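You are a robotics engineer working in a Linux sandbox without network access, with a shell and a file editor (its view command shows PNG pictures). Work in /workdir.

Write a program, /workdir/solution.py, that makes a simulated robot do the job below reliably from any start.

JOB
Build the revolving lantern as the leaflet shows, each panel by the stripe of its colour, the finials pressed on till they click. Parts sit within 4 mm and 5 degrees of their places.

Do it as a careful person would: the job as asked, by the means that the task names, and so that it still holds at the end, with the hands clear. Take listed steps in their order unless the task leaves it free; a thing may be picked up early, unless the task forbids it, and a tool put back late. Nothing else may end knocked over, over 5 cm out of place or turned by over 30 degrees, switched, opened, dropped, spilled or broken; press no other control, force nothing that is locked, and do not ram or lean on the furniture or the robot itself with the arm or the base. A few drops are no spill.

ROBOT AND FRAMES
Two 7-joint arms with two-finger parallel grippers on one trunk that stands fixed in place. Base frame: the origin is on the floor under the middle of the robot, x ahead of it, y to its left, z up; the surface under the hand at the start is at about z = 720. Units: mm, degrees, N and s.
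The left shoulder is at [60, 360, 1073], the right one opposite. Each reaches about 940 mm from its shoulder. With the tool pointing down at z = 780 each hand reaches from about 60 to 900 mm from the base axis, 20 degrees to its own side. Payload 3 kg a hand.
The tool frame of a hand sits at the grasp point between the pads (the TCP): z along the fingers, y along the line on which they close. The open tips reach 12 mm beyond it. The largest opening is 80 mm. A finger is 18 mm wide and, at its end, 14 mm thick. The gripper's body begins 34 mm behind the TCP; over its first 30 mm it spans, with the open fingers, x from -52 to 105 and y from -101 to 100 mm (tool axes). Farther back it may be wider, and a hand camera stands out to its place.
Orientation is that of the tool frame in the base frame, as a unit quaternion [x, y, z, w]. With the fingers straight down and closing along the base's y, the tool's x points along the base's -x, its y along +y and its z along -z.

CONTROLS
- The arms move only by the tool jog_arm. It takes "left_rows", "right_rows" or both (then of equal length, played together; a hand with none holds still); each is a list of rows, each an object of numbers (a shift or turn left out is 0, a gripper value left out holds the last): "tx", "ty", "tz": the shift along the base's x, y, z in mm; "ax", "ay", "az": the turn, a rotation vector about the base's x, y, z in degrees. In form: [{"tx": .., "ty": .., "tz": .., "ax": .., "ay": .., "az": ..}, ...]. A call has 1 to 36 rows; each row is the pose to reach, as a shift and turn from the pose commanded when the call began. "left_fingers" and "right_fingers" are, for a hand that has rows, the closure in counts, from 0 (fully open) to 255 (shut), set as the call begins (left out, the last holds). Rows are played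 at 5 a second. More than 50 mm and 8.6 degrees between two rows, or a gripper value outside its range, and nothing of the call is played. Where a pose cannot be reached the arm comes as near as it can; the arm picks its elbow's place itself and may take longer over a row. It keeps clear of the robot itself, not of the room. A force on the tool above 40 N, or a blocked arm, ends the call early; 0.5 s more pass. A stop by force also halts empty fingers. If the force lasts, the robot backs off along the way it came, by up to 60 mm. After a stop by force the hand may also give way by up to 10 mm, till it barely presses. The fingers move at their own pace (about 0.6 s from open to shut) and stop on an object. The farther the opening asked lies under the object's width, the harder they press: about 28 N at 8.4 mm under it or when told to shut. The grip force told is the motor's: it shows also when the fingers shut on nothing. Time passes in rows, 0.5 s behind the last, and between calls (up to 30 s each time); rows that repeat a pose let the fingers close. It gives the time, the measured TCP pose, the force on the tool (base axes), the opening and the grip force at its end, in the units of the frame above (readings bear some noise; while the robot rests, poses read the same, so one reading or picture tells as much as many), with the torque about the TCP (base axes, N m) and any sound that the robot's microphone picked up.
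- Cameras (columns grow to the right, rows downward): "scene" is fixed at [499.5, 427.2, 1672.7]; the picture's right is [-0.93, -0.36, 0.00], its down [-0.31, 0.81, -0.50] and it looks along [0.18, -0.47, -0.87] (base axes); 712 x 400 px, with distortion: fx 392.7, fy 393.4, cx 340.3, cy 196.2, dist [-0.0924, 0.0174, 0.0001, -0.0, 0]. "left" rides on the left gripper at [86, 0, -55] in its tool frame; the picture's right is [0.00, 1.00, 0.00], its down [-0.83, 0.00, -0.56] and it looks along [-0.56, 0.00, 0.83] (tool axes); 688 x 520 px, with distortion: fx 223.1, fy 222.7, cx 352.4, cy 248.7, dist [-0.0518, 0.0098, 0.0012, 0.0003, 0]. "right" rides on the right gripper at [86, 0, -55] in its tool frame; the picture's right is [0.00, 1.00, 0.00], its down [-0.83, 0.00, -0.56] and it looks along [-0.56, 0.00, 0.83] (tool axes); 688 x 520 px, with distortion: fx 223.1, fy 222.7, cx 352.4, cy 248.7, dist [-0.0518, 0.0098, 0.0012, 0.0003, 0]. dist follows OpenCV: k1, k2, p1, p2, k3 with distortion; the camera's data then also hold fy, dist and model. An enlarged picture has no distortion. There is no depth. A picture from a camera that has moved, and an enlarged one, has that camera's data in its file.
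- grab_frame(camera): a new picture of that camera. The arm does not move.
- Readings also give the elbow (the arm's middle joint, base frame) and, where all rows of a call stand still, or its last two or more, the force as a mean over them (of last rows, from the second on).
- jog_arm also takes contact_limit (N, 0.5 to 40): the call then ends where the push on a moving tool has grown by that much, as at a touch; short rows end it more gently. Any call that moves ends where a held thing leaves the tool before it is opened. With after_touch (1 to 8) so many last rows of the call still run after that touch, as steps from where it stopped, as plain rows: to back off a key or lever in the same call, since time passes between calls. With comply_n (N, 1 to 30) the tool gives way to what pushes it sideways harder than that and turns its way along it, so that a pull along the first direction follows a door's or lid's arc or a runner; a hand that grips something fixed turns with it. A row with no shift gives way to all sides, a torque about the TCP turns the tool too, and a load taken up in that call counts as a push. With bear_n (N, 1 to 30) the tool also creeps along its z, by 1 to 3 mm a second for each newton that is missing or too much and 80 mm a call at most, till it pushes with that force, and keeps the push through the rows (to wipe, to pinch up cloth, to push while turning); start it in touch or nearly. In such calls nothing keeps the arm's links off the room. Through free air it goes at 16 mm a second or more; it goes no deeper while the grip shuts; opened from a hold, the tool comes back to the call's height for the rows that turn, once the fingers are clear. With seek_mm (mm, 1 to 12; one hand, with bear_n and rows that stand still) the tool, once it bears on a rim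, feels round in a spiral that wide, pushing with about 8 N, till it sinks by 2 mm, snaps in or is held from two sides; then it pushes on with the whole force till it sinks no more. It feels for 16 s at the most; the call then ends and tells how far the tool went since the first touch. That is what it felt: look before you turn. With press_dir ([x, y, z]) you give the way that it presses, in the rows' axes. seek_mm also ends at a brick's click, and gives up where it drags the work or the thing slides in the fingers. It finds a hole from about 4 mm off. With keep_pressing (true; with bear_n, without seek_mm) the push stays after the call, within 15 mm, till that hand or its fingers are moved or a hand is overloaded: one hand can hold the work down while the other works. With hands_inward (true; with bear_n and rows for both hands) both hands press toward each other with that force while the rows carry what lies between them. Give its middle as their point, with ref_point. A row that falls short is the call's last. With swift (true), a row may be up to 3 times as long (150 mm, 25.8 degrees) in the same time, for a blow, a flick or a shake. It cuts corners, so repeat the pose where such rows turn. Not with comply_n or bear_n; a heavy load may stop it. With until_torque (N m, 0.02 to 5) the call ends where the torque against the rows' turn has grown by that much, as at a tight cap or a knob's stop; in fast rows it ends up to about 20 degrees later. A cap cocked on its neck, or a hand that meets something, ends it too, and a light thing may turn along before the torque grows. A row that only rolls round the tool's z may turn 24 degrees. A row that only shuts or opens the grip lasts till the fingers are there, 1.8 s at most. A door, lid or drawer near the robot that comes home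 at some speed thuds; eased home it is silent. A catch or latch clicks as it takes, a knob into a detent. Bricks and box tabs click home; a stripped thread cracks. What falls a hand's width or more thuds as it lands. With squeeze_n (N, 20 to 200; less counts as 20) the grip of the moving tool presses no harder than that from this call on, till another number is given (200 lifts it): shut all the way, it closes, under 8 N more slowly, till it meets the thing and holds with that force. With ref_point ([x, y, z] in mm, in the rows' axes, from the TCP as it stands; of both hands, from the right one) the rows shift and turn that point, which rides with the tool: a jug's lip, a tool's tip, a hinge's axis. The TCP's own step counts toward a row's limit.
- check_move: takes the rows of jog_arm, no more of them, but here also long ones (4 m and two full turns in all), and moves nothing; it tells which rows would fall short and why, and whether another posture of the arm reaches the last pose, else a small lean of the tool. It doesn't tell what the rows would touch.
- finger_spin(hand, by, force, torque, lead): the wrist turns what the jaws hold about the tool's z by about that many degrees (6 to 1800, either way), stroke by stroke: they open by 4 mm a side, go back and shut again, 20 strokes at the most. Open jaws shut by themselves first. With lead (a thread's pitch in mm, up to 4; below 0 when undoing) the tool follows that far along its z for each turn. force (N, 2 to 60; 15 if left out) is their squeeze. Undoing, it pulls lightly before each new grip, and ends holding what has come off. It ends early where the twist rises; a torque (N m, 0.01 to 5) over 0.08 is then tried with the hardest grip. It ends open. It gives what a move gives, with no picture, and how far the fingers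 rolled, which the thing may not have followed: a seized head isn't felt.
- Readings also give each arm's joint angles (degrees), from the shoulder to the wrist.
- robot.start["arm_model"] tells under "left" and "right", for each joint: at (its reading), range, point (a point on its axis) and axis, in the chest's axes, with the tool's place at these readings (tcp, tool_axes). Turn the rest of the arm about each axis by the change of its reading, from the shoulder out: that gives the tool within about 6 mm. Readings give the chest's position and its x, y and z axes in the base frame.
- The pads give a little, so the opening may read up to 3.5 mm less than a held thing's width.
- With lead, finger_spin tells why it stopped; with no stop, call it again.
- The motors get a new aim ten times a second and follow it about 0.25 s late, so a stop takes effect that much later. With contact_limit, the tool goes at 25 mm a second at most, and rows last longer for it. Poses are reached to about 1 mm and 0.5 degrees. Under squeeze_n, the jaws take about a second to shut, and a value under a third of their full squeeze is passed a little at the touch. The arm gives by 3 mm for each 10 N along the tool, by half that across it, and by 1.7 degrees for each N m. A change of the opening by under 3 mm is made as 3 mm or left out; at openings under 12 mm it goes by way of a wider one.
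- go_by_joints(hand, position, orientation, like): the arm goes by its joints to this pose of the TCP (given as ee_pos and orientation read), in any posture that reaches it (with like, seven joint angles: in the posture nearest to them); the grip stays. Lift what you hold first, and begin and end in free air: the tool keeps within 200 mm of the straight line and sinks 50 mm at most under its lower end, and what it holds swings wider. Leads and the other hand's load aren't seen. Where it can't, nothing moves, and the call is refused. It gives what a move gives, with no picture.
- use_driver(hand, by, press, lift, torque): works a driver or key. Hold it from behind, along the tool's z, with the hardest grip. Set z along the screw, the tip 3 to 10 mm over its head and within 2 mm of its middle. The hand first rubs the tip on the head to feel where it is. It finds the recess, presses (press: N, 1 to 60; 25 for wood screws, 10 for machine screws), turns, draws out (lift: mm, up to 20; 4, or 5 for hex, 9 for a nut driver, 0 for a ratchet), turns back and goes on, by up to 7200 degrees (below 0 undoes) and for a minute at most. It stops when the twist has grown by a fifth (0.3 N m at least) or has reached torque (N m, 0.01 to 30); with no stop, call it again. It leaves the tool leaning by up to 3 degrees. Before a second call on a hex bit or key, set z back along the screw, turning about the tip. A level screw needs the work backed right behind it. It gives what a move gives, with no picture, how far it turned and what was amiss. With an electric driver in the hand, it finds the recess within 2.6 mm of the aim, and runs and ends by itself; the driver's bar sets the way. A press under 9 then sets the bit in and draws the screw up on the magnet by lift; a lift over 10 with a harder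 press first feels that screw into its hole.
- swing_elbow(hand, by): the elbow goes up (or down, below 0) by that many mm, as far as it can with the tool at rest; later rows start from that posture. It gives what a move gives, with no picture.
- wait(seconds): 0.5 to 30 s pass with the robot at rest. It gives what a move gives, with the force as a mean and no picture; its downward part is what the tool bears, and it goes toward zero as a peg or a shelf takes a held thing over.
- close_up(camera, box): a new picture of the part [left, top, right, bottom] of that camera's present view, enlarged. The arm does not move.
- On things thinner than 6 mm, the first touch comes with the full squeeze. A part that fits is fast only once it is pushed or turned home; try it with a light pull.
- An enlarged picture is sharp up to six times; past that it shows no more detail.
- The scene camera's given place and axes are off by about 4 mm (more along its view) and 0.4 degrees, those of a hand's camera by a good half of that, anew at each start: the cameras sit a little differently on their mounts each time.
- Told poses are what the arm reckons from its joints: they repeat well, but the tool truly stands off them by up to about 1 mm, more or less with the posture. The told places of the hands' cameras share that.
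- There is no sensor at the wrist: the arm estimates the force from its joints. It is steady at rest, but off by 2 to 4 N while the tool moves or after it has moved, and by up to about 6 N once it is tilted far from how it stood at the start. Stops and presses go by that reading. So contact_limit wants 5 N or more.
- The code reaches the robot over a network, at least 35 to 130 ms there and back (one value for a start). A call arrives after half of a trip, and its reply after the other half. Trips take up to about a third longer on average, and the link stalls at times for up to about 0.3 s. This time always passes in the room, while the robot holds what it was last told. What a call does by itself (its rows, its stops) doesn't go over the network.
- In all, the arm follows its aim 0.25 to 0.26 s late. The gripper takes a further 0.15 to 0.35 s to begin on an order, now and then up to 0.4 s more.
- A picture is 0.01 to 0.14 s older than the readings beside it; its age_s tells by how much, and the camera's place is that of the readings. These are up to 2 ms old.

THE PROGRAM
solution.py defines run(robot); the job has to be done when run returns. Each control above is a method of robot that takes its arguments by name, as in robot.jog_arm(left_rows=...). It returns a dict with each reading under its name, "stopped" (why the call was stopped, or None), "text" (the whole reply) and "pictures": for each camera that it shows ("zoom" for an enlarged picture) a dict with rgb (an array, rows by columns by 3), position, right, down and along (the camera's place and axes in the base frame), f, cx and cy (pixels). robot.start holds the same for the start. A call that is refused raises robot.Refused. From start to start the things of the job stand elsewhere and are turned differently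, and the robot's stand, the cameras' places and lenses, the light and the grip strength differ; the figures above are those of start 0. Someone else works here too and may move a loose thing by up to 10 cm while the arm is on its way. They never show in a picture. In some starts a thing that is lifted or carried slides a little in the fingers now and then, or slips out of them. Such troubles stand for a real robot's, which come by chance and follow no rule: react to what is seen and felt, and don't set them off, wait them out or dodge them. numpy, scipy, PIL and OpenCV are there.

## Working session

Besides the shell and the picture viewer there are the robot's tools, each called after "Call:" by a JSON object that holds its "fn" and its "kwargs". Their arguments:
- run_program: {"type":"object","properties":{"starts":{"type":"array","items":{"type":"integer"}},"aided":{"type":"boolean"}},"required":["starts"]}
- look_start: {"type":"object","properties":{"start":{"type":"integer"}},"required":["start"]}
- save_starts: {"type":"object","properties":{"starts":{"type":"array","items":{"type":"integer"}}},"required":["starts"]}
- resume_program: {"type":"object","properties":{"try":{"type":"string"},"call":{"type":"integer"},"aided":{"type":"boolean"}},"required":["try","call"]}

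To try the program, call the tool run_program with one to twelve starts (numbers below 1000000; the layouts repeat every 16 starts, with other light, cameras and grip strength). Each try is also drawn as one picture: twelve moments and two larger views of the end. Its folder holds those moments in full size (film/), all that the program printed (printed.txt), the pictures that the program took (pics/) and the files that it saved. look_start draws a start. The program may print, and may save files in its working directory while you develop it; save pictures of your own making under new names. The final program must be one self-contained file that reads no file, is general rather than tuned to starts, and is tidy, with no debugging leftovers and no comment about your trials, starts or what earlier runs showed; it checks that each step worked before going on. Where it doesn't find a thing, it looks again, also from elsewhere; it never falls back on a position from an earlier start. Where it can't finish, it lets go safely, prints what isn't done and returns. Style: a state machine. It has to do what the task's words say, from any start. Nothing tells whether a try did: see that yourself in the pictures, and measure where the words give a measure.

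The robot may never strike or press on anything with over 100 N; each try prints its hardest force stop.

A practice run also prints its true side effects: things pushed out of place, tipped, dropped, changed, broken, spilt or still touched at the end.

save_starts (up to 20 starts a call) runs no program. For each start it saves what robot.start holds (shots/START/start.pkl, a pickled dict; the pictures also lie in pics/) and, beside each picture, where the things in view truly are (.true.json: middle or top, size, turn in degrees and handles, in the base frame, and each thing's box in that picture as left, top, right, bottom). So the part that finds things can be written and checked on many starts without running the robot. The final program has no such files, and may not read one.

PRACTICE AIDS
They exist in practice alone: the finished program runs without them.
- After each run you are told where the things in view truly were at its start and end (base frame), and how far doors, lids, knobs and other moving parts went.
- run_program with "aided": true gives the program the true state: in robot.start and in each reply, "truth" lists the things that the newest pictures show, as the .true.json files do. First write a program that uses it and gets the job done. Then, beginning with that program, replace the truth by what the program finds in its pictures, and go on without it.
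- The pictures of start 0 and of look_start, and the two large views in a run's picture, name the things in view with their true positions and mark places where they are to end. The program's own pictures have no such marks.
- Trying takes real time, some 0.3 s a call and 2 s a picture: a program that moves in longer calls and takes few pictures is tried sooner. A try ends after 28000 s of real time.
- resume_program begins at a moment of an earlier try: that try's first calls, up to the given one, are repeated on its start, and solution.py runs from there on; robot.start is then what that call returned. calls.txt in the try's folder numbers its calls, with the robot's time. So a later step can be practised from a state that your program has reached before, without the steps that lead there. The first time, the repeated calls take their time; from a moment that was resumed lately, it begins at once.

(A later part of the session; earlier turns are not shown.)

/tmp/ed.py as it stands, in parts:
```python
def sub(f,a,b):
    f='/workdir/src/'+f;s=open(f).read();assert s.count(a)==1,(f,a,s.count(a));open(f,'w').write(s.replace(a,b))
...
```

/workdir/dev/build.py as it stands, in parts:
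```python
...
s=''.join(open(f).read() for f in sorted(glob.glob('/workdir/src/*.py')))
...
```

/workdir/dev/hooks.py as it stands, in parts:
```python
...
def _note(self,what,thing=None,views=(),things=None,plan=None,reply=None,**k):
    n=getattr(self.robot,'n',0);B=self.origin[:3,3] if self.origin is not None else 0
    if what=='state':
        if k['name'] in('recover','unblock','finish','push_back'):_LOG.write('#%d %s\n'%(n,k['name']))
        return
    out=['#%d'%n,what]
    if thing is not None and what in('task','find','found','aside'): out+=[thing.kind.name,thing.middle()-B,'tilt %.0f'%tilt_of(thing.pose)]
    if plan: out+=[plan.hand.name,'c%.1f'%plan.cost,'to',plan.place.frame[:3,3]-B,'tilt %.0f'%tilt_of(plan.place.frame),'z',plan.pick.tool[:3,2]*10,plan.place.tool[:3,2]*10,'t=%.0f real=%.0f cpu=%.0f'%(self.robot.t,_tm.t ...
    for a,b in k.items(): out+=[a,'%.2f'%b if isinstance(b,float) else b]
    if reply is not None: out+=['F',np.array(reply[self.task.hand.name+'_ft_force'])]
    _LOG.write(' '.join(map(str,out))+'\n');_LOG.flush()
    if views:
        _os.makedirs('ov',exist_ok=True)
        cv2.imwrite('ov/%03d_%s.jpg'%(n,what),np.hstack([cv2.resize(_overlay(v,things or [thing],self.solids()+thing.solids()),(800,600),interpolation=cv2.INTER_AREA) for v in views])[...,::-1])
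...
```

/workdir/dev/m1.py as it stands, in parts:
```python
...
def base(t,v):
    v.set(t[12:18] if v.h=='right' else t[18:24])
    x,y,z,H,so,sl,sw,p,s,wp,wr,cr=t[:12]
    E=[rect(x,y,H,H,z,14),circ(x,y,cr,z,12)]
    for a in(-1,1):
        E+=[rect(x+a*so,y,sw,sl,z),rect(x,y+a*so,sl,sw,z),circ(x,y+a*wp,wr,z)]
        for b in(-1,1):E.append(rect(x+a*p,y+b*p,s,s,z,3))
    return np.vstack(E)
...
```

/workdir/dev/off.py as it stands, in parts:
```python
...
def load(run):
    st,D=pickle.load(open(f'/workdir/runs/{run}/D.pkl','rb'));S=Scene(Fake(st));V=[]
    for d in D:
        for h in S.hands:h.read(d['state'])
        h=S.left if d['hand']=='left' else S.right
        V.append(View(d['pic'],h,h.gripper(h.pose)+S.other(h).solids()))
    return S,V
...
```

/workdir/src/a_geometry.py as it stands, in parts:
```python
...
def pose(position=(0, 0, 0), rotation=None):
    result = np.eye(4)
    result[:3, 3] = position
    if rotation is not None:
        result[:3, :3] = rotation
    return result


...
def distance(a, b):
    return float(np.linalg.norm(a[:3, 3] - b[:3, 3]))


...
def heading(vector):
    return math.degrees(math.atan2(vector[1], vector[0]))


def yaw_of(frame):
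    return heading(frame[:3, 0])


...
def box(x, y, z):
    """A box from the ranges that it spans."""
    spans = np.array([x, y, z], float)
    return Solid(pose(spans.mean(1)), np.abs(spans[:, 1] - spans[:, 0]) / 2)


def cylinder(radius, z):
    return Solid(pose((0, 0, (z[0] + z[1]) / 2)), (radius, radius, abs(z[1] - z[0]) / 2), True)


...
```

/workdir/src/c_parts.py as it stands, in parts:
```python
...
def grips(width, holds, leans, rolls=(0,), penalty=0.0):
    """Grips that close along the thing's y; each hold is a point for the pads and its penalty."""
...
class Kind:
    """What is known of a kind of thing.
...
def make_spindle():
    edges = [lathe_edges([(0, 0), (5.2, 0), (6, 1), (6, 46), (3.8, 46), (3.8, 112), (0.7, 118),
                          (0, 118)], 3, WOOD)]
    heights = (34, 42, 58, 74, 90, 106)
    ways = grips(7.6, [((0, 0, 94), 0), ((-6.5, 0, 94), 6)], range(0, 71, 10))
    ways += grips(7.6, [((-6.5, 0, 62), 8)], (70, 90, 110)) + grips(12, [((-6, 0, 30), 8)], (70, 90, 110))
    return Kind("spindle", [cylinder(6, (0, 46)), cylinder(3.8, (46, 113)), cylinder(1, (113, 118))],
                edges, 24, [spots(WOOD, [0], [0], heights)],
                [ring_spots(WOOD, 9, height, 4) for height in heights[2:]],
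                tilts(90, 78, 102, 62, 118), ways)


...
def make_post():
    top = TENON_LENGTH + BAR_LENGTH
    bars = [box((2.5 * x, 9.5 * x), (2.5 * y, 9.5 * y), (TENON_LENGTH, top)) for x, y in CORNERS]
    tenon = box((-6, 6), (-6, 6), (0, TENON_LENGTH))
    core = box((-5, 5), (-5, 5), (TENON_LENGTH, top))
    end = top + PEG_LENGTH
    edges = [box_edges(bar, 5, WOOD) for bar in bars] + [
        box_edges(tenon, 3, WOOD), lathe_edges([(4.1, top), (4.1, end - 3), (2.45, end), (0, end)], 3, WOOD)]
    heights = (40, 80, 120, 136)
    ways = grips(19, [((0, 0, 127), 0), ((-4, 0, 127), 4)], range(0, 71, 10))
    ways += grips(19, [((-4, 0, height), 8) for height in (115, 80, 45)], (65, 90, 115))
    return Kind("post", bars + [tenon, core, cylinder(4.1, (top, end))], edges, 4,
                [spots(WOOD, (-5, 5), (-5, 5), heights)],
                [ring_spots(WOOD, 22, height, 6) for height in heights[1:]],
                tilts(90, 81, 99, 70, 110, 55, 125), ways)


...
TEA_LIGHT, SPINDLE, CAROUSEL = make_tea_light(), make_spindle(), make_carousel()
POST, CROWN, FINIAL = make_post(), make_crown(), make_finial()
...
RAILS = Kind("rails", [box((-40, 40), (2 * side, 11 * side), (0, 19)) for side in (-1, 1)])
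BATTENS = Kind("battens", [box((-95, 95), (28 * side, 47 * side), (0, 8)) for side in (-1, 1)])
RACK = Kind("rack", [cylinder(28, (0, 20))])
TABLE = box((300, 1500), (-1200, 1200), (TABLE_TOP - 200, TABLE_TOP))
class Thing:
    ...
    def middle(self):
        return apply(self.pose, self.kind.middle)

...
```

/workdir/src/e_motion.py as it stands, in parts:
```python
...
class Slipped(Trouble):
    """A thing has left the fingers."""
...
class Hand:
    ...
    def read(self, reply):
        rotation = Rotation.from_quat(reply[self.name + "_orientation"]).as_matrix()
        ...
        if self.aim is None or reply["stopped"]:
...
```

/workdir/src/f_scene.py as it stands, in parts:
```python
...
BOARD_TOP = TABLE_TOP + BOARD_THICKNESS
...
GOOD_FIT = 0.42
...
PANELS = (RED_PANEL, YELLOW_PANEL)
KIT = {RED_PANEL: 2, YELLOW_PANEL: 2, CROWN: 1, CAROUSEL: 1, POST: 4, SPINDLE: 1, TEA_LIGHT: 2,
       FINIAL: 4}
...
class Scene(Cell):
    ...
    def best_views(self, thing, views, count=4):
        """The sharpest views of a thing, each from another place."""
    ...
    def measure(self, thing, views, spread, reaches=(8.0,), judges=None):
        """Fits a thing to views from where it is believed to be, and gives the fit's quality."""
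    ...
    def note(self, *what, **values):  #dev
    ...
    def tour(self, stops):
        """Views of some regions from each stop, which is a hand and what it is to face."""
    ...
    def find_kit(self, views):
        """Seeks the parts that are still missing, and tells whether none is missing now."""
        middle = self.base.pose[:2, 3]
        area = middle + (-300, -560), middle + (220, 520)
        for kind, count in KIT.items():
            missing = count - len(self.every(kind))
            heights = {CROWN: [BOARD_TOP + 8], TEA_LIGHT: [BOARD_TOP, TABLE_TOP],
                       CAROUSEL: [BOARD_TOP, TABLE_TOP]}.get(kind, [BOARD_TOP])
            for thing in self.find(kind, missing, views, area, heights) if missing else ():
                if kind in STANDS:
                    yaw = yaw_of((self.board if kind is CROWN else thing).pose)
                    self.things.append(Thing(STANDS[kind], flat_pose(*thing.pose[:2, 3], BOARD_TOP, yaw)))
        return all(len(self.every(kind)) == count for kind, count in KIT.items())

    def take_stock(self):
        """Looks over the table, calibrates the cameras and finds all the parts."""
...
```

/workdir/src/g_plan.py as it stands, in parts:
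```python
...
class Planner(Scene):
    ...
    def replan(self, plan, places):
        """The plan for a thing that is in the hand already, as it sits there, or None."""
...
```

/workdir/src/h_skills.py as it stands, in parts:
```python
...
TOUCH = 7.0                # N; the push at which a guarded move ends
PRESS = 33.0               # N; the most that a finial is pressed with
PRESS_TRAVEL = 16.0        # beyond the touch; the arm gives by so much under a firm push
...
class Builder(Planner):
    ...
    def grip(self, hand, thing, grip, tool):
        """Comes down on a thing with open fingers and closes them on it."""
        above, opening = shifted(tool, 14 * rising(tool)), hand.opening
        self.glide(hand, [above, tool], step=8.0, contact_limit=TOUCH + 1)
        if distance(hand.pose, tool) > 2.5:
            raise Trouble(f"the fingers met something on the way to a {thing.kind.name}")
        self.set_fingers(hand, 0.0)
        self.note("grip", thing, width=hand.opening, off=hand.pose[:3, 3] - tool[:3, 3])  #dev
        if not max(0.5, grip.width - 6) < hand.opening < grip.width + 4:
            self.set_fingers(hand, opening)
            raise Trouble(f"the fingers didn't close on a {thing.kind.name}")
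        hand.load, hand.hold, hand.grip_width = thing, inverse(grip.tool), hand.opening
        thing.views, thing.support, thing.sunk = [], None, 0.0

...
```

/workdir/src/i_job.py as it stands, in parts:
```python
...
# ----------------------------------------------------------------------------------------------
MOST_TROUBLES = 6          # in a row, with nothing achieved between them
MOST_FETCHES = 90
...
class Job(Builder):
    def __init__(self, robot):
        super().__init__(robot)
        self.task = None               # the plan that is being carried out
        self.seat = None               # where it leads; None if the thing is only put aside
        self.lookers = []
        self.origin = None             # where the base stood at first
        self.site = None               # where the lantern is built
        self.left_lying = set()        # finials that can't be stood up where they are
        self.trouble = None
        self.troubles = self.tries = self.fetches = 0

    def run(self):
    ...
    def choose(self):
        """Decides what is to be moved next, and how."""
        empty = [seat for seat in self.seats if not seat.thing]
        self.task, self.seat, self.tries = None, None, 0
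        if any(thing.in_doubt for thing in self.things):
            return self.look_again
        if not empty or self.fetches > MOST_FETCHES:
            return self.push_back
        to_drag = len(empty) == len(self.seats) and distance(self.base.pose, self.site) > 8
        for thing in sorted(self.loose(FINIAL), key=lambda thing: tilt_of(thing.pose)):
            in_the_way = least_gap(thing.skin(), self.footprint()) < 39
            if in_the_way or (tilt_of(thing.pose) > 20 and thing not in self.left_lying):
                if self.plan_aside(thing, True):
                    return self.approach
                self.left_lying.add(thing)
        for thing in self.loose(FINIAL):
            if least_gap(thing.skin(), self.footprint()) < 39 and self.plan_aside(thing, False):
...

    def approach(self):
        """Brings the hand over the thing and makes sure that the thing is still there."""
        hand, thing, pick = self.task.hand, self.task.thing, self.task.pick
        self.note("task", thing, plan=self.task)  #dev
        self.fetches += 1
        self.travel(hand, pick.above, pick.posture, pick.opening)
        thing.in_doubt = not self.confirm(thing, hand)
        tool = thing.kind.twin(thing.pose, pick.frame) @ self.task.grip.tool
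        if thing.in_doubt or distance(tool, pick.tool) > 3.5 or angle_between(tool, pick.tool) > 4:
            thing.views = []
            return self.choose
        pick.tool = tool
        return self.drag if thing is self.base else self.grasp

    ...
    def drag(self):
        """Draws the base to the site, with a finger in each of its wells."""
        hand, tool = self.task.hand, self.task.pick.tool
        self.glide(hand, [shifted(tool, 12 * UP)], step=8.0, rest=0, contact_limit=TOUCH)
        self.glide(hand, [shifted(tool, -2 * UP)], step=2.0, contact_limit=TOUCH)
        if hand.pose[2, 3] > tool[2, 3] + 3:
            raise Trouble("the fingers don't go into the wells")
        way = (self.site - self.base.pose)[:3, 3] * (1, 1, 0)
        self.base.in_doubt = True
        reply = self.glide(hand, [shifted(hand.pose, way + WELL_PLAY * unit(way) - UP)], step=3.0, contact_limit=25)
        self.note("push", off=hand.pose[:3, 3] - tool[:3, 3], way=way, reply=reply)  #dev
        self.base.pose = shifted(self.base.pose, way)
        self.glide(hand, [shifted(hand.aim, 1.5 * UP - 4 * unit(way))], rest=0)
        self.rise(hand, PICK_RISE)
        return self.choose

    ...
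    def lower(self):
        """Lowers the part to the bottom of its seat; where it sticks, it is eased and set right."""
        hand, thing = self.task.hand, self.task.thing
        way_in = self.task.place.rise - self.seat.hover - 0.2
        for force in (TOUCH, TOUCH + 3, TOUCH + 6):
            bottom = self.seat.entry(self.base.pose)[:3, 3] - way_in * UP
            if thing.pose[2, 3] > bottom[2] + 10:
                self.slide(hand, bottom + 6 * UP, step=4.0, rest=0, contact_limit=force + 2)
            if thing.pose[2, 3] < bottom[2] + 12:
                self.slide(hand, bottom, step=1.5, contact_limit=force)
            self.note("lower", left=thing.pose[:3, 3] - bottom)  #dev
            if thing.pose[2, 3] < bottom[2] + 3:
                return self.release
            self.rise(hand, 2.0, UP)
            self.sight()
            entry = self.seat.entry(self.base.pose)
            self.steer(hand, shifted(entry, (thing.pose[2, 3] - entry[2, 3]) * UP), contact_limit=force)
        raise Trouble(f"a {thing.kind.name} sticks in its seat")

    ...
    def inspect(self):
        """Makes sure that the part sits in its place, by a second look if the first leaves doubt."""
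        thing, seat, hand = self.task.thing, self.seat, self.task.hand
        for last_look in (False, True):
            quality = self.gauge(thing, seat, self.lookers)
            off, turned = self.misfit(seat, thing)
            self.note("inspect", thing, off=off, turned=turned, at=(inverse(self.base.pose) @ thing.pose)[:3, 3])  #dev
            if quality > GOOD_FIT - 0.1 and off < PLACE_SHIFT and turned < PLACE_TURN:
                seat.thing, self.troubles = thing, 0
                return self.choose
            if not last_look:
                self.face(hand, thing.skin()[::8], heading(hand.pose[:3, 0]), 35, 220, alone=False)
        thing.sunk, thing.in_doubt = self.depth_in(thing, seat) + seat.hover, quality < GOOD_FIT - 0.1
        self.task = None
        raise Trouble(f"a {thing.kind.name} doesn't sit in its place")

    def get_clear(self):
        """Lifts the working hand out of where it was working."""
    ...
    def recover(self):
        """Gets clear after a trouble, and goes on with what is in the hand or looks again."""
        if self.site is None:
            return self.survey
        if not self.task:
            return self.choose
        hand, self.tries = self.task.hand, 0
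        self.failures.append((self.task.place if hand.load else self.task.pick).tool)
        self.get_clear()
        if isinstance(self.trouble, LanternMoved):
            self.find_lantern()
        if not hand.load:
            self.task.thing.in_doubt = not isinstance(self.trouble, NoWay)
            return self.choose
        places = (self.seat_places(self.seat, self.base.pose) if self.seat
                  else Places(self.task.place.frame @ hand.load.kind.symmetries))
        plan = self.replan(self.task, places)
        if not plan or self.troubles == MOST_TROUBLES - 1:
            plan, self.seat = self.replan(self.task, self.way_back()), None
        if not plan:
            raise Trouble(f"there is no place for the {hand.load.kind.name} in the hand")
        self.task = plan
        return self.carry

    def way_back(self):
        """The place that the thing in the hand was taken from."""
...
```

```bash
cd /workdir && python -c "import importlib.util as u;print(u.find_spec('mujoco') is not None)"; sed -n 60,153p src/b_arm.py; sed -n '/^class Solid/,$p' src/a_geometry.py
```

```text
True
            rotation = rotation @ (np.eye(3) + np.sin(angle) * cross
                                   + (1 - np.cos(angle)) * (cross @ cross))
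            shift = points[-1] - rotation @ self.points[i]
        moved = np.tile(np.eye(4), (len(angles), 1, 1))
        moved[:, :3, :3], moved[:, :3, 3] = rotation, shift
        return moved @ self.tool, np.stack(points, 1), np.stack(axes, 1)

    def slack(self, tools):
        """How much farther the arm could stretch at tool poses, at best."""
        way = tools[..., :3, 3] - WRIST_BACK * tools[..., :3, 2] - self.shoulder
        along = (way * tools[..., :3, 2]).sum(-1)
        across = np.sqrt(np.maximum((way * way).sum(-1) - along ** 2, 0.0))
        return WRIST_REACH - np.hypot(along, across - WRIST_ASIDE)

    def within_reach(self, tool):
        """The tool pose, drawn level towards the shoulder as far as the reach needs."""
        for _ in range(6):
            inward = unit((self.shoulder - tool[:3, 3]) * (1, 1, 0))
            tool = shifted(tool, inward * max(0.0, 6.0 - self.slack(tool)))
        return tool

    def solve(self, targets, seeds, rounds=40, settle=0.0):
        """Joints for each target from its seed, and whether the target is reached.

        With settle, the spare joint motion leads the elbow up and away from the joints' ends."""
        joints, scale = np.array(seeds, float), 300.0
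        low, high = self.limits[:, 0] + 4, self.limits[:, 1] - 4
        low[3] = 33.0
        for count in range(rounds + 1):
            tools, points, axes = self.forward(joints)
            twist = targets[:, :3, :3] @ tools[:, :3, :3].transpose(0, 2, 1)
            twist = Rotation.from_matrix(twist).as_rotvec()
            error = np.c_[(targets[:, :3, 3] - tools[:, :3, 3]) / scale, twist]
            size = np.linalg.norm(error, axis=1)
            if count == rounds or (not settle and size.max() < 5e-4):
                return joints, size < 4e-3
            jacobian = np.concatenate(
                [np.cross(axes, tools[:, None, :3, 3] - points) / scale, axes], 2)
            pull = np.zeros_like(joints)
            if settle and count < rounds - 8:
                pull = -settle * ((joints - (low + high) / 2) / (high - low) * 2) ** 5
                pull[:, 2] -= 0.3 * settle * np.radians(joints[:, 2])
            error *= np.minimum(1, 0.5 / (size + 1e-9))[:, None]
            error -= np.einsum("nji,nj->ni", jacobian, pull)
            gram = jacobian.transpose(0, 2, 1) @ jacobian + 1e-3 * np.eye(6)
            step = (jacobian @ np.linalg.solve(gram, error[..., None]))[..., 0] + pull
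            step *= np.minimum(1, 0.5 / (np.abs(step).max(1) + 1e-9))[:, None]
            joints = np.clip(joints + np.degrees(step), low, high)

    def postures(self, target, near=None):
        """The distinct comfortable postures that reach a tool pose."""
        swing = -self.side * heading(target[:3, 3] - self.shoulder)
        seeds = [(swing, 40, 0, 85, wrist, bend, last) for last in (-150, -45, 60)
                 for wrist, bend in ((0, 45), (80, 40), (-80, 40), (0, -10))]
        seeds = ([] if near is None else [near]) + seeds
        joints, reached = self.solve(np.tile(target, (len(seeds), 1, 1)), seeds, settle=0.6)
        found = []
        for posture in joints[reached]:
            upright = abs(posture[2]) < 75 and posture[1] > -45
            if upright and all(np.abs(posture - other).max() > 25 for other in found):
                found.append(posture)
        return found

    def follow(self, joints, waypoints):
        """The postures along straight moves through the waypoints, or None if out of reach."""
        path, start = [np.array(joints, float)], self.forward(joints)[0][0]
        for end in waypoints:
            steps = max(1, math.ceil(max(distance(start, end) / 30, angle_between(start, end) / 8)))
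            for step in range(1, steps + 1):
                joints, reached = self.solve(between(start, end, step / steps)[None], path[-1:], 12)
                if not reached[0] or np.abs(joints[0] - path[-1]).max() > 30:
                    return None
                path.append(joints[0])
            start = end

    def balls(self, joints):
        """Balls that cover the arm from the elbow to the hand: their middles and radii."""
        tools, points, axes = self.forward(joints)
        wrist, elbow, across = points[:, 4], points[:, 3], -axes[:, 5]
        back = axes[:, 4] * np.sign(((elbow - wrist) * axes[:, 4]).sum(1))[:, None]
        along = tools[:, :3, 2]
        neck = tools[:, :3, 3] - WRIST_BACK * along
        rods = [(neck - 50 * along, neck + 50 * along, 47, 5), (neck - 8 * across, wrist, 50, 4),
                (wrist - 8 * across, wrist + 80 * across, 52, 4),
                (wrist + 90 * across + 50 * back, wrist + 70 * across + 160 * back, 42, 4),
                (wrist + 40 * across + 190 * back, wrist + 240 * back, 58, 2),
                (wrist + 290 * back, elbow, 75, 3)]
        middles = [a + (b - a) * share for a, b, _, count in rods
                   for share in np.linspace(0, 1, count)]
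        radii = [radius for _, _, radius, count in rods for _ in range(count)]
        return np.stack(middles, 1), np.array(radii, float)


class Solid:
    """A box or an upright cylinder in the frame of the thing that it belongs to."""

    def __init__(self, frame, half, is_round=False):
        self.frame, self.half, self.is_round = frame, np.asarray(half, float), is_round
        self.reach = float(np.linalg.norm(self.half))

    def moved(self, frame):
        return Solid(frame @ self.frame, self.half, self.is_round)

    def gap(self, points):
        """The signed distance of each point from the surface."""
        local = (points - self.frame[:3, 3]) @ self.frame[:3, :3]
        if self.is_round:
            over = np.stack([np.hypot(local[:, 0], local[:, 1]) - self.half[0],
                             np.abs(local[:, 2]) - self.half[2]], 1)
        else:
            over = np.abs(local) - self.half
        return np.sqrt((np.maximum(over, 0) ** 2).sum(1)) + np.minimum(over.max(1), 0)

    def hides(self, eye, points, grown=0.0):
        """Which of the points lie behind this solid as seen from the eye."""
        start = (eye - self.frame[:3, 3]) @ self.frame[:3, :3]
        way = (points - eye) @ self.frame[:3, :3]
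        way = np.where(np.abs(way) < 1e-9, 1e-9, way)
        half = self.half + grown
        one, other = (-half - start) / way, (half - start) / way
        enter, leave = np.minimum(one, other).max(1), np.maximum(one, other).min(1)
        if self.is_round:
            square = (way[:, :2] ** 2).sum(1)
            middle = -(way[:, :2] @ start[:2]) / square
            spread = middle ** 2 - (start[:2] @ start[:2] - half[0] ** 2) / square
            spread = np.sqrt(np.maximum(spread, 0))
            enter, leave = np.maximum(enter, middle - spread), np.minimum(leave, middle + spread)
        return (enter < leave) & (enter < 1) & (leave > 0)

    def outline(self, grown):
        """Points whose convex hull is the solid, grown by a margin."""
        across = (circle(12) if self.is_round
                  else np.array([(x, y, 0) for x in (-1, 0, 1) for y in (-1, 0, 1)]))
        points = np.vstack([across + z * UP for z in (-1, 0, 1)])
        return apply(self.frame, points * (self.half + grown))

    def skin(self, spacing):
        """Points on the surface, at most the spacing apart."""
        def ticks(half):
            return np.linspace(-half, half, math.ceil(2 * half / spacing) + 1)

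        if self.is_round:
            radius = self.half[0]
            rings = [(radius, z) for z in ticks(self.half[2])]
            rings += [(r, side * self.half[2]) for side in (-1, 1)
                      for r in np.arange(radius - spacing, 0, -spacing)]
            points = [r * circle(max(6, math.ceil(6.3 * r / spacing))) + z * UP for r, z in rings]
            return apply(self.frame, np.vstack(points))
        grid = np.stack(np.meshgrid(*[ticks(half) for half in self.half]), -1).reshape(-1, 3)
        return apply(self.frame, grid[(np.abs(grid) > self.half - 1e-6).any(1)])


def box(x, y, z):
    """A box from the ranges that it spans."""
    spans = np.array([x, y, z], float)
    return Solid(pose(spans.mean(1)), np.abs(spans[:, 1] - spans[:, 0]) / 2)


def cylinder(radius, z):
    return Solid(pose((0, 0, (z[0] + z[1]) / 2)), (radius, radius, abs(z[1] - z[0]) / 2), True)


def least_gap(points, solids, radii=0.0):
    """The least distance between the balls around the points and the solids."""
    low, high = points.min(0), points.max(0)
    margin, least = np.max(radii) + 40.0, 40.0
    for solid in solids:
        middle = solid.frame[:3, 3]
        extent = np.abs(solid.frame[:3, :3]) @ solid.half + margin
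        if (middle + extent > low).all() and (middle - extent < high).all():
            least = min(least, float((solid.gap(points) - radii).min()))
    return least


def hidden(eye, points, solids, grown=0.0):
    """Which of the points some solid hides from the eye."""
    result = np.zeros(len(points), bool)
    if not len(points):
        return result
    middle = points.mean(0)
    way, spread = middle - eye, float(np.linalg.norm(points - middle, axis=1).max())
    for solid in solids:
        offset = solid.frame[:3, 3] - eye
        share = min(max(offset @ way / (way @ way), 0.0), 1.0)
        if np.linalg.norm(offset - share * way) < solid.reach + spread + 2:
            result |= solid.hides(eye, points, grown)
    return result
```

```bash
cd /workdir && grep -h "inspect" runs/019_*/log.txt | awk '{print $4, $6}' | sort -rn | head -12 | tr '\n' ';'; echo; grep -h "inspect" runs/019_*/log.txt | awk '{print $6, $4}' | sort -rn | head -12 | tr '\n' ';'; echo; sed -n '/^#305 task/,/^#336/p' runs/019_start33/log.txt | cut -c1-150;  python - <<'E'
import cv2,numpy as np
ims=[cv2.imread(f'/workdir/runs/{r}/ov/{n}_gauge.jpg') for r,n in (('019_start33',332),('019_start38',335))]
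cv2.imwrite('/workdir/m0.jpg',np.vstack(ims))
E
```

```text
5.24 2.09;4.80 2.07;4.64 2.32;3.63 0.84;3.53 2.11;3.42 1.99;3.37 0.29;3.36 1.86;3.12 1.05;3.06 1.53;2.99 1.77;2.77 0.57;
4.81 1.49;4.62 0.87;3.84 0.43;3.57 0.83;3.56 0.73;3.47 0.77;3.33 1.40;3.30 0.82;3.26 0.42;3.18 0.35;3.14 0.84;3.02 0.95;
#305 task red panel [ -43.4 -362.4   59.4] tilt 2 right c7.0 to [18.1 -0.9 27.7] tilt 0 z [-0.3  5.  -8.7] [ 0.   5.  -8.7] t=504 real=1013 cpu=71
#308 confirm quality 0.52 moved [1.4 0.5 0.2]
#310 grip width 2.40 off [-0.   0.2 -0.4]
#316 gauge q 0.63 fq 0.72 own [ 0.  -2.5  0.4  0.1  0.3  0.4] whole [0.4 0.7 0.  0.3]
#320 gauge q 0.59 fq 0.75 own [-0.1 -0.   0.2 -0.1  0.1 -0.1] whole [ 0.4 -0.1 -0.3 -0.2]
#323 lined off [-0.  -0.6  1. ] turn [ 0.1 -0.1  0.2]
#326 gauge q 0.59 fq 0.74 own [-0.  -0.1  0.3  0.1 -0.  -0.1] whole [ 0.2  0.3 -0.2 -0. ]
#326 enter depth 5.03 F [0.6 0.9 1.2]
#328 lower left [0.4 0.4 0.7]
#332 gauge q 0.64 fq 0.76 own [-5.  -0.4  1.5  0.1 -1.   2.1] whole [-0.1  0.3  0.5 -0.1]
#332 inspect off 5.24 turned 2.09 at [54.3  0.3 29.5]
#335 gauge q 0.72 fq 0.75 own [ 1.8  0.3 -0.8 -0.3 -0.5 -2.1] whole [ 0.4  0.1 -0.   0.3]
#335 inspect off 3.36 turned 1.86 at [56.6  0.3 28.8]
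#335 task yellow panel [ -42.8 -224.9   59.5] tilt 2 right c2.0 to [-39.4  58.3  28.1] tilt 0 z [ -0.3   0.9 -10. ] [  0.8   0.  -10. ] t=557 real=111
#338 confirm quality 0.62 moved [ 0.7 -0.1 -0.2]
#340 grip width 2.40 off [ 0.1 -0.4 -0.1]
#346 gauge q 0.62 fq 0.68 own [-0.9 -1.3  1.1 -0.2 -0.1  0.2] whole [-1.  -1.1 -0.7 -0.2]
#350 gauge q 0.62 fq 0.74 own [-0.3  0.1 -0.1 -0.  -0.1 -0.1] whole [ 0.   0.  -0.3  0. ]
#353 lined off [0.4 0.5 0.7] turn [-0.2 -0.1 -0.1]
#356 gauge q 0.58 fq 0.73 own [ 0.3 -0.2  0.1 -0.1  0.   0.1] whole [-0.4 -0.   0.  -0.1]
#356 enter depth 4.21 F [0.4 0.1 0.6]
#358 lower left [-0.5 -0.2  0.5]
#362 gauge q 0.62 fq 0.75 own [ 1.   0.6 -0.5 -0.  -0.1  0.2] whole [ 0.5 -0.3  0.6 -0.1]
#362 inspect off 0.61 turned 0.42 at [-0.3 57.7 28.1]
#362 task yellow panel [  21.3 -363.    59.2] tilt 2 right c4.0 to [-40.7 -59.2  27.7] tilt 0 z [ -0.3  -0.8 -10. ] [  0.8  -0.  -10. ] t=600 real=119
#365 confirm quality 0.64 moved [-0.   0.3 -0.7]
#367 grip width 2.40 off [ 0.5  0.3 -0.3]
#373 gauge q 0.63 fq 0.67 own [-0.  -0.8 -1.1 -0.2  0.6  0.2] whole [ 0.1  0.7 -0.2  0.3]
#377 gauge q 0.61 fq 0.68 own [-0.2 -0.6  0.6  0.1 -0.  -0.1] whole [ 0.2 -0.3  0.1 -0.1]
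#381 lined off [ 0.8 -0.3  0.5] turn [-0.1 -0.2 -0.2]
   #382 jog_arm stopped=stopped in row 6 (right hand): the force on the tool changed by as muc heard=None
#384 gauge q 0.62 fq 0.71 own [ 0.2  0.3 -0.5  0.   0.   0. ] whole [-0.3  0.2  0.1  0.1]
#384 enter depth -0.78 F [ 0.  -0.4  1.2]
#387 gauge q 0.61 fq 0.70 own [-0.  -0.2 -0.2 -0.1 -0.1 -0. ] whole [0.1 0.  0.  0.1]
#391 gauge q 0.61 fq 0.72 own [-0.3  0.2  0.1  0.  -0.   0.1] whole [ 0.1 -0.3  0.  -0.2]
#394 lined off [ 0.3 -0.1  0.9] turn [-0.1  0.   0.3]
#397 gauge q 0.59 fq 0.68 own [ 0.   0.  -1.  -0.1 -0.1  0.1] whole [ 0.  -0.1 -0.   0.1]
#397 enter depth 4.34 F [0.8 0.2 0.2]
#399 lower left [0.8 0.1 1.6]
#403 gauge q 0.56 fq 0.68 own [ 0.4  0.1  2.8 -0.1  1.7 -0.1] whole [0.1 0.1 0.1 0. ]
#403 inspect off 2.99 turned 1.77 at [ -1.6 -58.1  31. ]
#403 task red panel [  22.3 -225.2   59.8] tilt 2 right c3.8 to [-98.1  -0.7  28. ] tilt 0 z [ -0.4   0.1 -10. ] [ -0.   0. -10.] t=655 real=1305 cpu=
#406 confirm quality 0.52 moved [ 0.9 -0.4  0. ]
#408 grip width 2.40 off [-0.1 -0.3 -0.4]
#414 gauge q 0.53 fq 0.77 own [-0.6 -1.9  0.1 -0.2 -0.   0.1] whole [ 0.3  0.1 -0.4 -0.2]
#418 gauge q 0.54 fq 0.78 own [-0.3  0.7  0.4 -0.   0.2 -0.9] whole [ 0.4  0.2 -0.3 -0.2]
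#421 lined off [ 0.9 -0.8  1.1] turn [-0.   0.3  0.1]
#424 gauge q 0.50 fq 0.80 own [-0.1 -0.8  0.4  0.3 -1.3  0.9] whole [ 0. -0. -0.  0.]
#424 enter depth -0.92 F [ 0.7 -0.6  5.8]
#427 gauge q 0.53 fq 0.80 own [-0.1  1.4 -0.2  0.  -0.4 -1.6] whole [-0.   0.2 -0.2 -0. ]
#430 gauge q 0.52 fq 0.79 own [ 0.4  0.6 -0.6 -0.3 -0.2 -1.2] whole [ 0.1 -0.2 -0.1 -0. ]
#433 lined off [1.1 0.2 1. ] turn [-0.4  0.2 -0.1]
#436 gauge q 0.51 fq 0.79 own [ 0.  -0.4 -2.3  0.2 -3.3  0.9] whole [-0.3 -0.1 -0.4  0.1]
#436 enter depth -4.41 F [ 1.1 -1.6  5.9]
#439 gauge q 0.53 fq 0.79 own [-0.  -0.6  2.2 -0.1 -0.3  0.5] whole [ 0.2  0.4  0.3 -0. ]
#443 gauge q 0.52 fq 0.82 own [ 0.3  0.3 -0.2 -0.1 -0.  -0.4] whole [ 0.1 -0.4 -0.1  0. ]
#446 lined off [0.2 0.8 1.5] turn [-0.1 -0.1 -0.1]
#449 gauge q 0.52 fq 0.81 own [-0.1 -0.9 -0.  -0.3 -3.3  1. ] whole [-0.1  0.1  0.4  0.1]
#449 enter depth -1.81 F [ 0.6 -1.   7.9]
#452 gauge q 0.54 fq 0.79 own [-0.1 -0.4  0.4  0.  -0.2  0.7] whole [-0.2 -0.1 -0.   0. ]
#456 gauge q 0.53 fq 0.76 own [-0.  -0.4  0.   0.  -0.   0.1] whole [ 0.4  0.  -0.  -0.1]
#459 lined off [-0.1 -0.1  1.2] turn [-0.2  0.   0.1]
#462 gauge q 0.55 fq 0.77 own [ 0.1  0.3  0.3 -0.   0.  -0.1] whole [-0.3  0.  -0.   0. ]
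#462 enter depth 4.66 F [0.9 0.1 1.1]
#464 lower left [ 0.7 -0.8  0.5]
#468 gauge q 0.52 fq 0.75 own [-0.3 -3.1 -0.8 -0.5  0.3  0. ] whole [ 0.2  0.3  0.2 -0.1]
#468 inspect off 0.75 turned 0.42 at [-58.1   0.6  28. ]
#468 task crown [  0.7 270.2  11.4] tilt 0 left c3.5 to [-39.2  -0.8 147.3] tilt 0 z [-0.1 -3.4 -9.4] [-0.  -3.4 -9.4] t=744 real=1537 cpu=110
#471 confirm quality 0.72 moved [-0.1 -1.9  0.7]
#473 grip width 25.50 off [-0.2  0.2 -0.2]
#479 gauge q 0.64 fq 0.78 own [-0.7  1.3 -0.4  0.1  0.2 -0. ] whole [-0.3 -0.6  0.3  0.3]
#482 gauge q 0.65 fq 0.80 own [ 0.   0.1 -0.3 -0.   0.  -0.1] whole [ 0.1 -0.4 -0.1  0.1]
#485 lined off [ 0.3 -0.2  0.7] turn [-0.  -0.2 -0.1]
#488 gauge q 0.67 fq 0.80 own [ 0.1  0.   0.4  0.  -0.1  0.1] whole [-0.3 -0.2 -0.1 -0.1]
#488 enter depth 4.57 F [-0.3  0.9  0.2]
#490 lower left [0.2 0.5 0.7]
#494 gauge q 0.76 fq 0.76 own [ 0.3  0.4  0.6  0.1 -0.   0.3] whole [-0.2 -0.3  0.3 -0. ]
#494 inspect off 2.07 turned 0.25 at [  1.2   1.6 148.5]
#494 task finial [-181.1  139.    13.5] tilt 0 right c1.0 to [ 18.3  55.7 156.3] tilt 0 z [ 2.3  1.2 -9.7] [ 2.5  1.  -9.6] t=786 real=1607 cpu=115
#497 confirm quality 0.86 moved [-0.6 -0.   0.2]
#499 grip width 16.40 off [0.4 0.3 0.6]
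#505 gauge q 0.83 fq 0.73 own [-1.8 -0.8  1.7 -0.2  1.1  0.2] whole [ 0.1  0.3 -0.1 -0.5]
#508 gauge q 0.79 fq 0.74 own [ 0.3 -0.7  0.4 -0.1  0.7  0.2] whole [ 0.  -0.4 -0.4 -0.1]
#511 lined off [-0.2  0.   1.1] turn [-0.1 -0.  -0. ]
#514 gauge q 0.82 fq 0.70 own [ 0.5 -0.1 -0.4  0.   0.4  0. ] whole [-0.4 -0.   0.1  0.1]
#514 enter depth 4.88 F [ 0.3 -0.4  1. ]
   #515 jog_arm stopped=None heard=snap
#515 press clicked True depth 11.70
#517 task finial [-182.1 -250.9   13.6] tilt 0 right c0.7 to [ 16.8 -60.4 155.1] tilt 0 z [  0.9   0.  -10. ] [  0.9   0.2 -10. ] t=824 real=1667 cpu=
#520 confirm quality 0.87 moved [-1.   0.4  0.1]
#522 grip width 16.40 off [ 0.2  0.1 -0.1]
#528 gauge q 0.81 fq 0.76 own [-2.1 -0.8  1.3  0.2  1.9  0.1] whole [ 1.1  0.2 -0.1 -0.2]
#531 gauge q 0.82 fq 0.76 own [ 0.6 -0.7  0.1 -0.3 -0.2  0.4] whole [ 0.4 -0.3 -0.1  0. ]
#534 lined off [ 0.4 -0.6  1.1] turn [-0.4  0.2  0. ]
#537 gauge q 0.82 fq 0.72 own [-0.   0.2 -0.   0.1  0.3 -0.1] whole [ 0.1 -0.1  0.2 -0. ]
#537 enter depth 5.58 F [1.2 0.5 0.8]
   #538 jog_arm stopped=None heard=snap
#538 press clicked True depth 11.09
#540 task finial [-181.9   71.6   13.5] tilt 0 right c0.5 to [-96.   56.9 155.7] tilt 0 z [ -0.  -0. -10.] [  0.    0.1 -10. ] t=862 real=1735 cpu=120
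#543 confirm quality 0.81 moved [-1.  -1.5 -0.2]
#545 grip width 16.40 off [ 0.1 -0.3  0.3]
#551 gauge q 0.78 fq 0.67 own [-2.2 -1.2  1.6  0.8  1.6  0. ] whole [-0.7 -0.6 -0.5  0.1]
#554 gauge q 0.82 fq 0.69 own [ 0.1 -0.3 -0.1 -0.3  1.3  0.2] whole [0.  0.  0.1 0. ]
#557 lined off [-0.1 -0.1  1. ] turn [ 0.2 -0.2 -0. ]
#560 gauge q 0.78 fq 0.62 own [ 0.2 -0.2 -0.2 -0.1 -0.3 -0.2] whole [-0.2 -0.2  0.1  0.1]
#560 enter depth 5.08 F [0.3 0.  0. ]
   #561 jog_arm stopped=None heard=snap
#561 press clicked True depth 10.25
#563 task finial [-183.8   11.5   13.7] tilt 0 right c0.5 to [-98.  -59.9 154.7] tilt 0 z [ -0.   0. -10.] [  0.    0.1 -10. ] t=898 real=1805 cpu=122
#566 confirm quality 0.82 moved [-1.9 -2.1  0.1]
#568 grip width 16.40 off [0.2 0.2 0.1]
#574 gauge q 0.76 fq 0.74 own [-2.3 -1.4  2.3 -0.4  0.2  0.1] whole [ 0.2  0.3 -0.   0.4]
#577 gauge q 0.80 fq 0.76 own [ 0.2  0.2  0.   0.2 -0.2 -0. ] whole [-0.1 -0.1  0.   0.1]
#580 lined off [-0.1 -0.6  1.3] turn [0.1 0.1 0. ]
#583 gauge q 0.79 fq 0.74 own [ 0.3 -0.3 -0.1 -0.3 -0.1 -0.1] whole [ 0.2 -0.2  0.1  0. ]
#583 enter depth 5.81 F [ 0.   0.3 -0.4]
   #584 jog_arm stopped=None heard=snap
#584 press clicked True depth 10.58
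#586 push_back
#586 push way [39.1  0.3  0. ] yaw -0.04
#595 push way [ 1. -0.  0.] yaw 0.01
#595 finish
#596 PRINT The lantern is built.
end t=957 real=1923 cpu=125
```

View /workdir/m0.jpg

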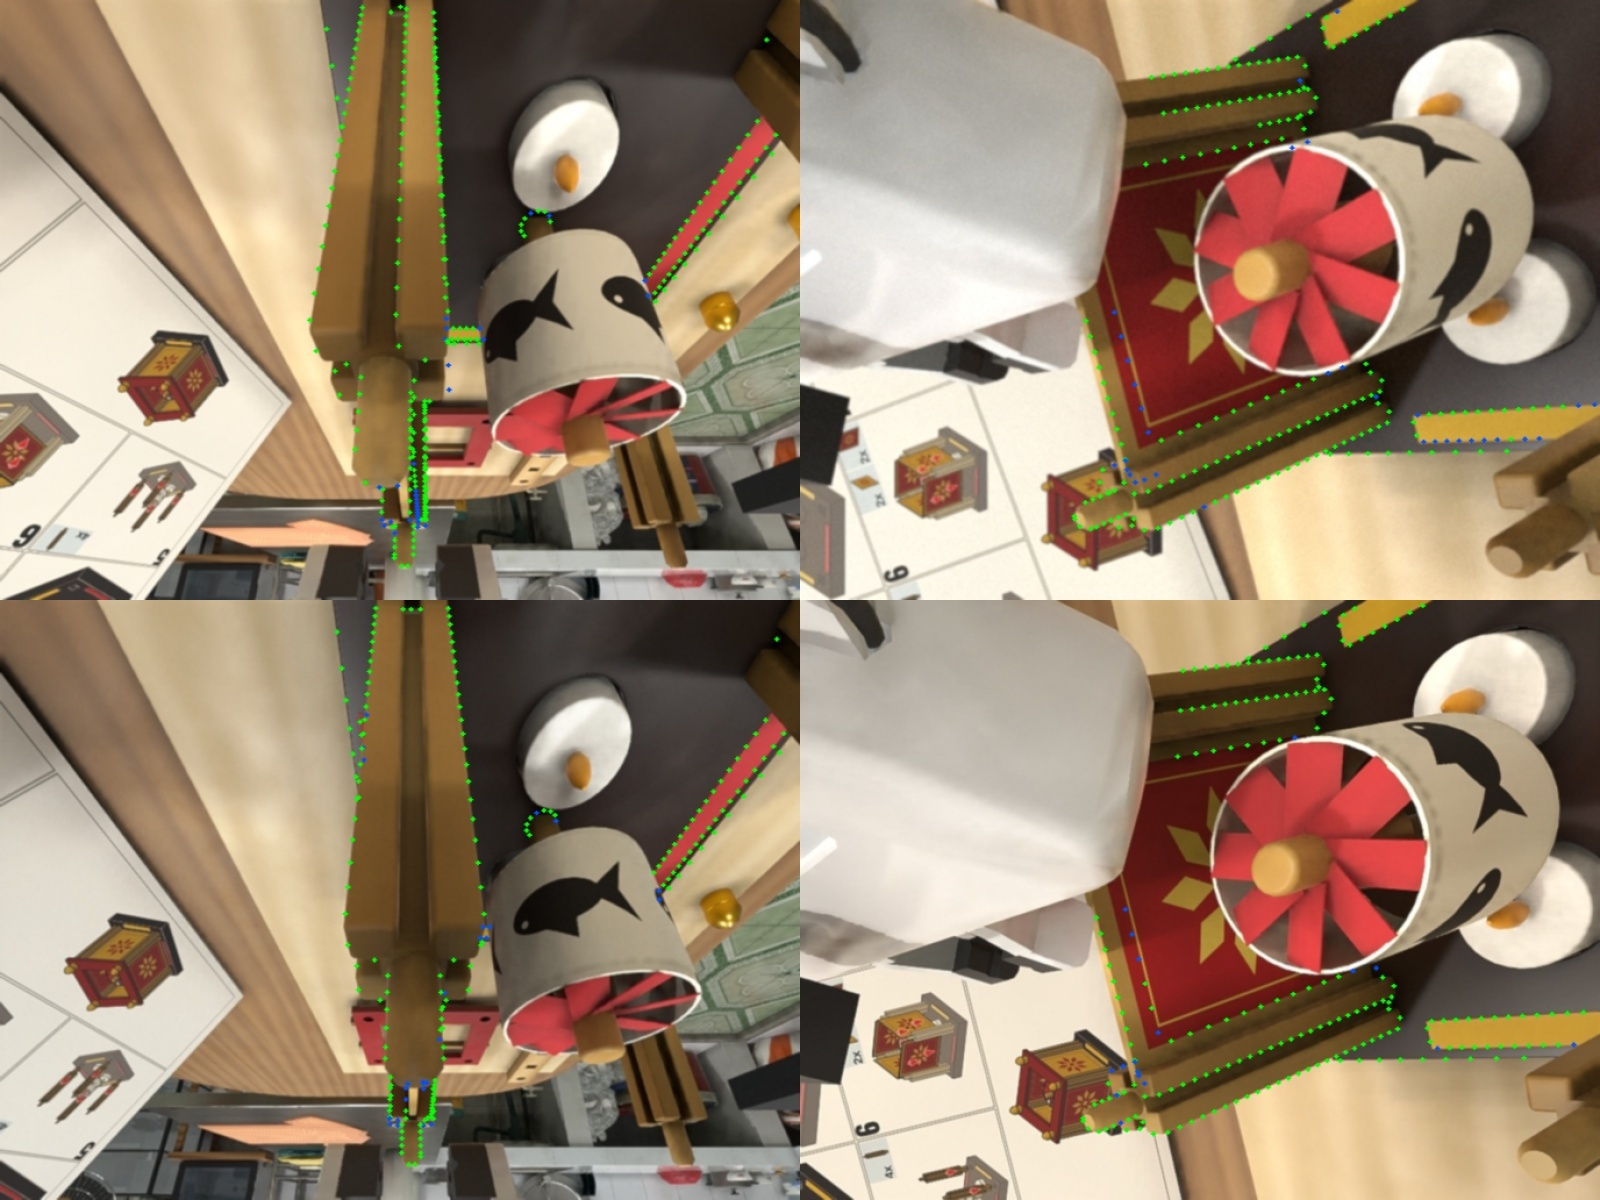

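```bash
cd /workdir && rm -rf /tmp/src_019 && cp -r src /tmp/src_019 && cat > /tmp/e1.py <<'E'
exec(open('/workdir/dev/ed.py').read())
sub('c_parts.py','''box((-95, 95), (28 * side, 47 * side), (0, 8))''','''box((-81, 81), (28 * side, 42 * side), (0, 8))''')
sub('c_parts.py','''RACK = Kind("rack", [cylinder(28, (0, 20))])''','''RACK = Kind("rack", [box((-15.5, 15.5), (-25, 25), (0, 20))])''')
sub('c_parts.py','''    ways += grips(19, [((-4, 0, height), 8) for height in (115, 80, 45)], (65, 90, 115))
''','''    ways += grips(19, [((-4, 0, height), 8) for height in (132, 115, 80, 45, 27)], (45, 65, 90, 115, 135))
    ways += grips(12, [((-3, 0, 9), 12)], (65, 90, 115, 135)) + grips(8.2, [((-3, 0, 150), 12)], (45, 65, 90, 115))
''')
sub('c_parts.py','''    ways += grips(7.6, [((-6.5, 0, 62), 8)], (70, 90, 110)) + grips(12, [((-6, 0, 30), 8)], (70, 90, 110))
''','''    ways += grips(7.6, [((-6.5, 0, height), 8) for height in (62, 106)], (50, 70, 90, 110, 130))
    ways += grips(12, [((-6, 0, height), 8) for height in (36, 10)], (50, 70, 90, 110, 130))
''')
sub('f_scene.py','''yaw = yaw_of((self.board if kind is CROWN else thing).pose)''','''yaw = yaw_of((thing if kind in PANELS else self.board).pose)''')
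sub('h_skills.py','''PRESS = 33.0 ''','''GIVE = 4.5                 # how far short of its aim a light touch at the end leaves the tool
PRESS = 33.0 ''')
sub('h_skills.py','''if distance(hand.pose, tool) > 2.5:''','''if distance(hand.pose, tool) > GIVE:''')
sub('i_job.py','''if hand.pose[2, 3] > tool[2, 3] + 3:''','''if hand.pose[2, 3] > tool[2, 3] + GIVE:''')
sub('i_job.py','''            if thing.pose[2, 3] < bottom[2] + 3:
                return self.release''','''            if thing.pose[2, 3] < bottom[2] + max(GIVE, self.seat.depth / 12):
                return self.release''')
sub('i_job.py','''        thing, seat, hand = self.task.thing, self.seat, self.task.hand
        for last_look in (False, True):
            quality''','''        thing, seat, hand = self.task.thing, self.seat, self.task.hand
        released = thing.pose
        for last_look in (False, True):
            thing.pose = released
            quality''')
sub('i_job.py','''heading(hand.pose[:3, 0]), 35, 220, alone=False)''','''heading(hand.pose[:3, 0]) + 45, 40, 220,
                          period=90, alone=False)''')
sub('i_job.py','''MOST_TROUBLES = 6 ''','''MOST_TROUBLES = 8 ''')
sub('i_job.py','''        self.trouble = None
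''','''        self.trouble = None
        self.mishap = None             # where something has gone wrong, till that has been looked over
''')
sub('i_job.py','''            return self.look_again
        if not empty''','''            return self.look_again
        if self.mishap is not None:
            return self.look_around
        if not empty''')
sub('i_job.py','''    def approach(self):''','''    def look_around(self):
        """Looks whether the loose things around a mishap are still where they were."""
        centre, self.mishap = np.r_[self.mishap[:2], BOARD_TOP], None
        hand = min(self.hands, key=lambda hand: np.linalg.norm(hand.arm.shoulder - centre))
        near = [thing for kind in KIT for thing in self.loose(kind)
                if np.linalg.norm(thing.middle() - centre) < 260]
        middles = np.array([centre] + [thing.middle() for thing in near])
        halves = [middles[(middles[:, 1] - middles[:, 1].mean()) * side >= 0] for side in (1, -1)]
        views = self.tour([(hand, [middles] + halves, azimuth, 65, 340) for azimuth in (170, 10)])
        for thing in near:
            believed, best = thing.pose, self.best_views(thing, views, 2)
            quality = self.measure(thing, best, (2, 2, 0.7, 1, 1, 3), (5.0,)) if best else 1.0
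            self.note("around", thing, q=quality, n=len(best))  #dev
            thing.pose, thing.in_doubt = believed, quality < GOOD_FIT
        return self.choose

    def approach(self):''')
sub('i_job.py','''        self.get_clear()
        if isinstance(self.trouble, LanternMoved):''','''        self.get_clear()
        if not isinstance(self.trouble, NoWay):
            self.mishap = hand.pose[:3, 3]
        if isinstance(self.trouble, LanternMoved):''')
sub('i_job.py','''if not plan or self.troubles == MOST_TROUBLES - 1:
            plan, self.seat = self.replan(self.task, self.way_back()), None''','''if not plan or self.troubles % 3 == 0:
            back = self.replan(self.task, self.way_back())
            plan, self.seat = (back, None) if back else (plan, self.seat)''')
E
cat dev/ed.py; python /tmp/e1.py; sed -i "s/in('task','find','found','aside')/in('task','find','found','aside','around')/" dev/hooks.py
cat > dev/droptest.py <<'E'

KINDS=[POST,POST,SPINDLE,TEA_LIGHT]
_Job=Job
class Job(_Job):
    def survey(self):
        self.take_stock();self.origin=self.site=self.base.pose
        self.rng=np.random.default_rng(int(abs(self.robot.start['pictures']['scene']['position'][0]*1000)))
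        self.kind=KINDS[self.rng.integers(len(KINDS))];self.drops=0;self.arm_drop=False
        self.seats=[s for s in self.seats if s.kind is self.kind][-1:];self.part=None
        print('TEST',self.kind.name);return self.choose
    def loose(self,kind):
        if sys._getframe(1).f_code.co_name=='choose' and kind is not self.kind:return []
        all_=super().loose(kind)
        return [self.part] if kind is self.kind and self.part and sys._getframe(1).f_code.co_name in('choose','unblock') else all_
    def carry(self):
        if self.seat:
            if self.drops:print('RECOVERED',self.drops)
            self.part=self.task.thing;self.troubles=0
            if self.drops>=3 and self.seat.guides:self.seats=[];return self.finish
            self.arm_drop=self.drops<3
        return super().carry()
    def play(self,hand,poses,opening=None,**k):
        if getattr(self,'arm_drop',0) and hand.load and len(poses)>3:
            self.arm_drop=False;self.drops+=1
            super().play(hand,poses[:int(self.rng.integers(1,max(2,len(poses)*0.75)))])
            super().play(hand,[hand.aim]*3,hand.opening+8);hand.grip_width=200
            raise Slipped('DROP %d at %s'%(self.drops,(hand.load.middle()-self.origin[:3,3]).round()))
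        return super().play(hand,poses,opening,**k)
    def push_back(self):return self.finish
import sys
E
python dev/build.py dev && python dev/state.py 019_start40 44 && python dev/build.py dev dev/resume.py
```

```text
def sub(f,a,b):
    f='/workdir/src/'+f;s=open(f).read();assert s.count(a)==1,(f,a,s.count(a));open(f,'w').write(s.replace(a,b))
def block(f,a,z,b):
    """replaces from a up to (not including) z"""
    f='/workdir/src/'+f;s=open(f).read();assert s.count(a)==1,(f,a,s.count(a));i=s.index(a);j=s.index(z,i+1) if z else len(s);open(f,'w').write(s[:i]+b+s[j:])
2472 lines
saved 019_start40 44 ['base']
2484 lines
```

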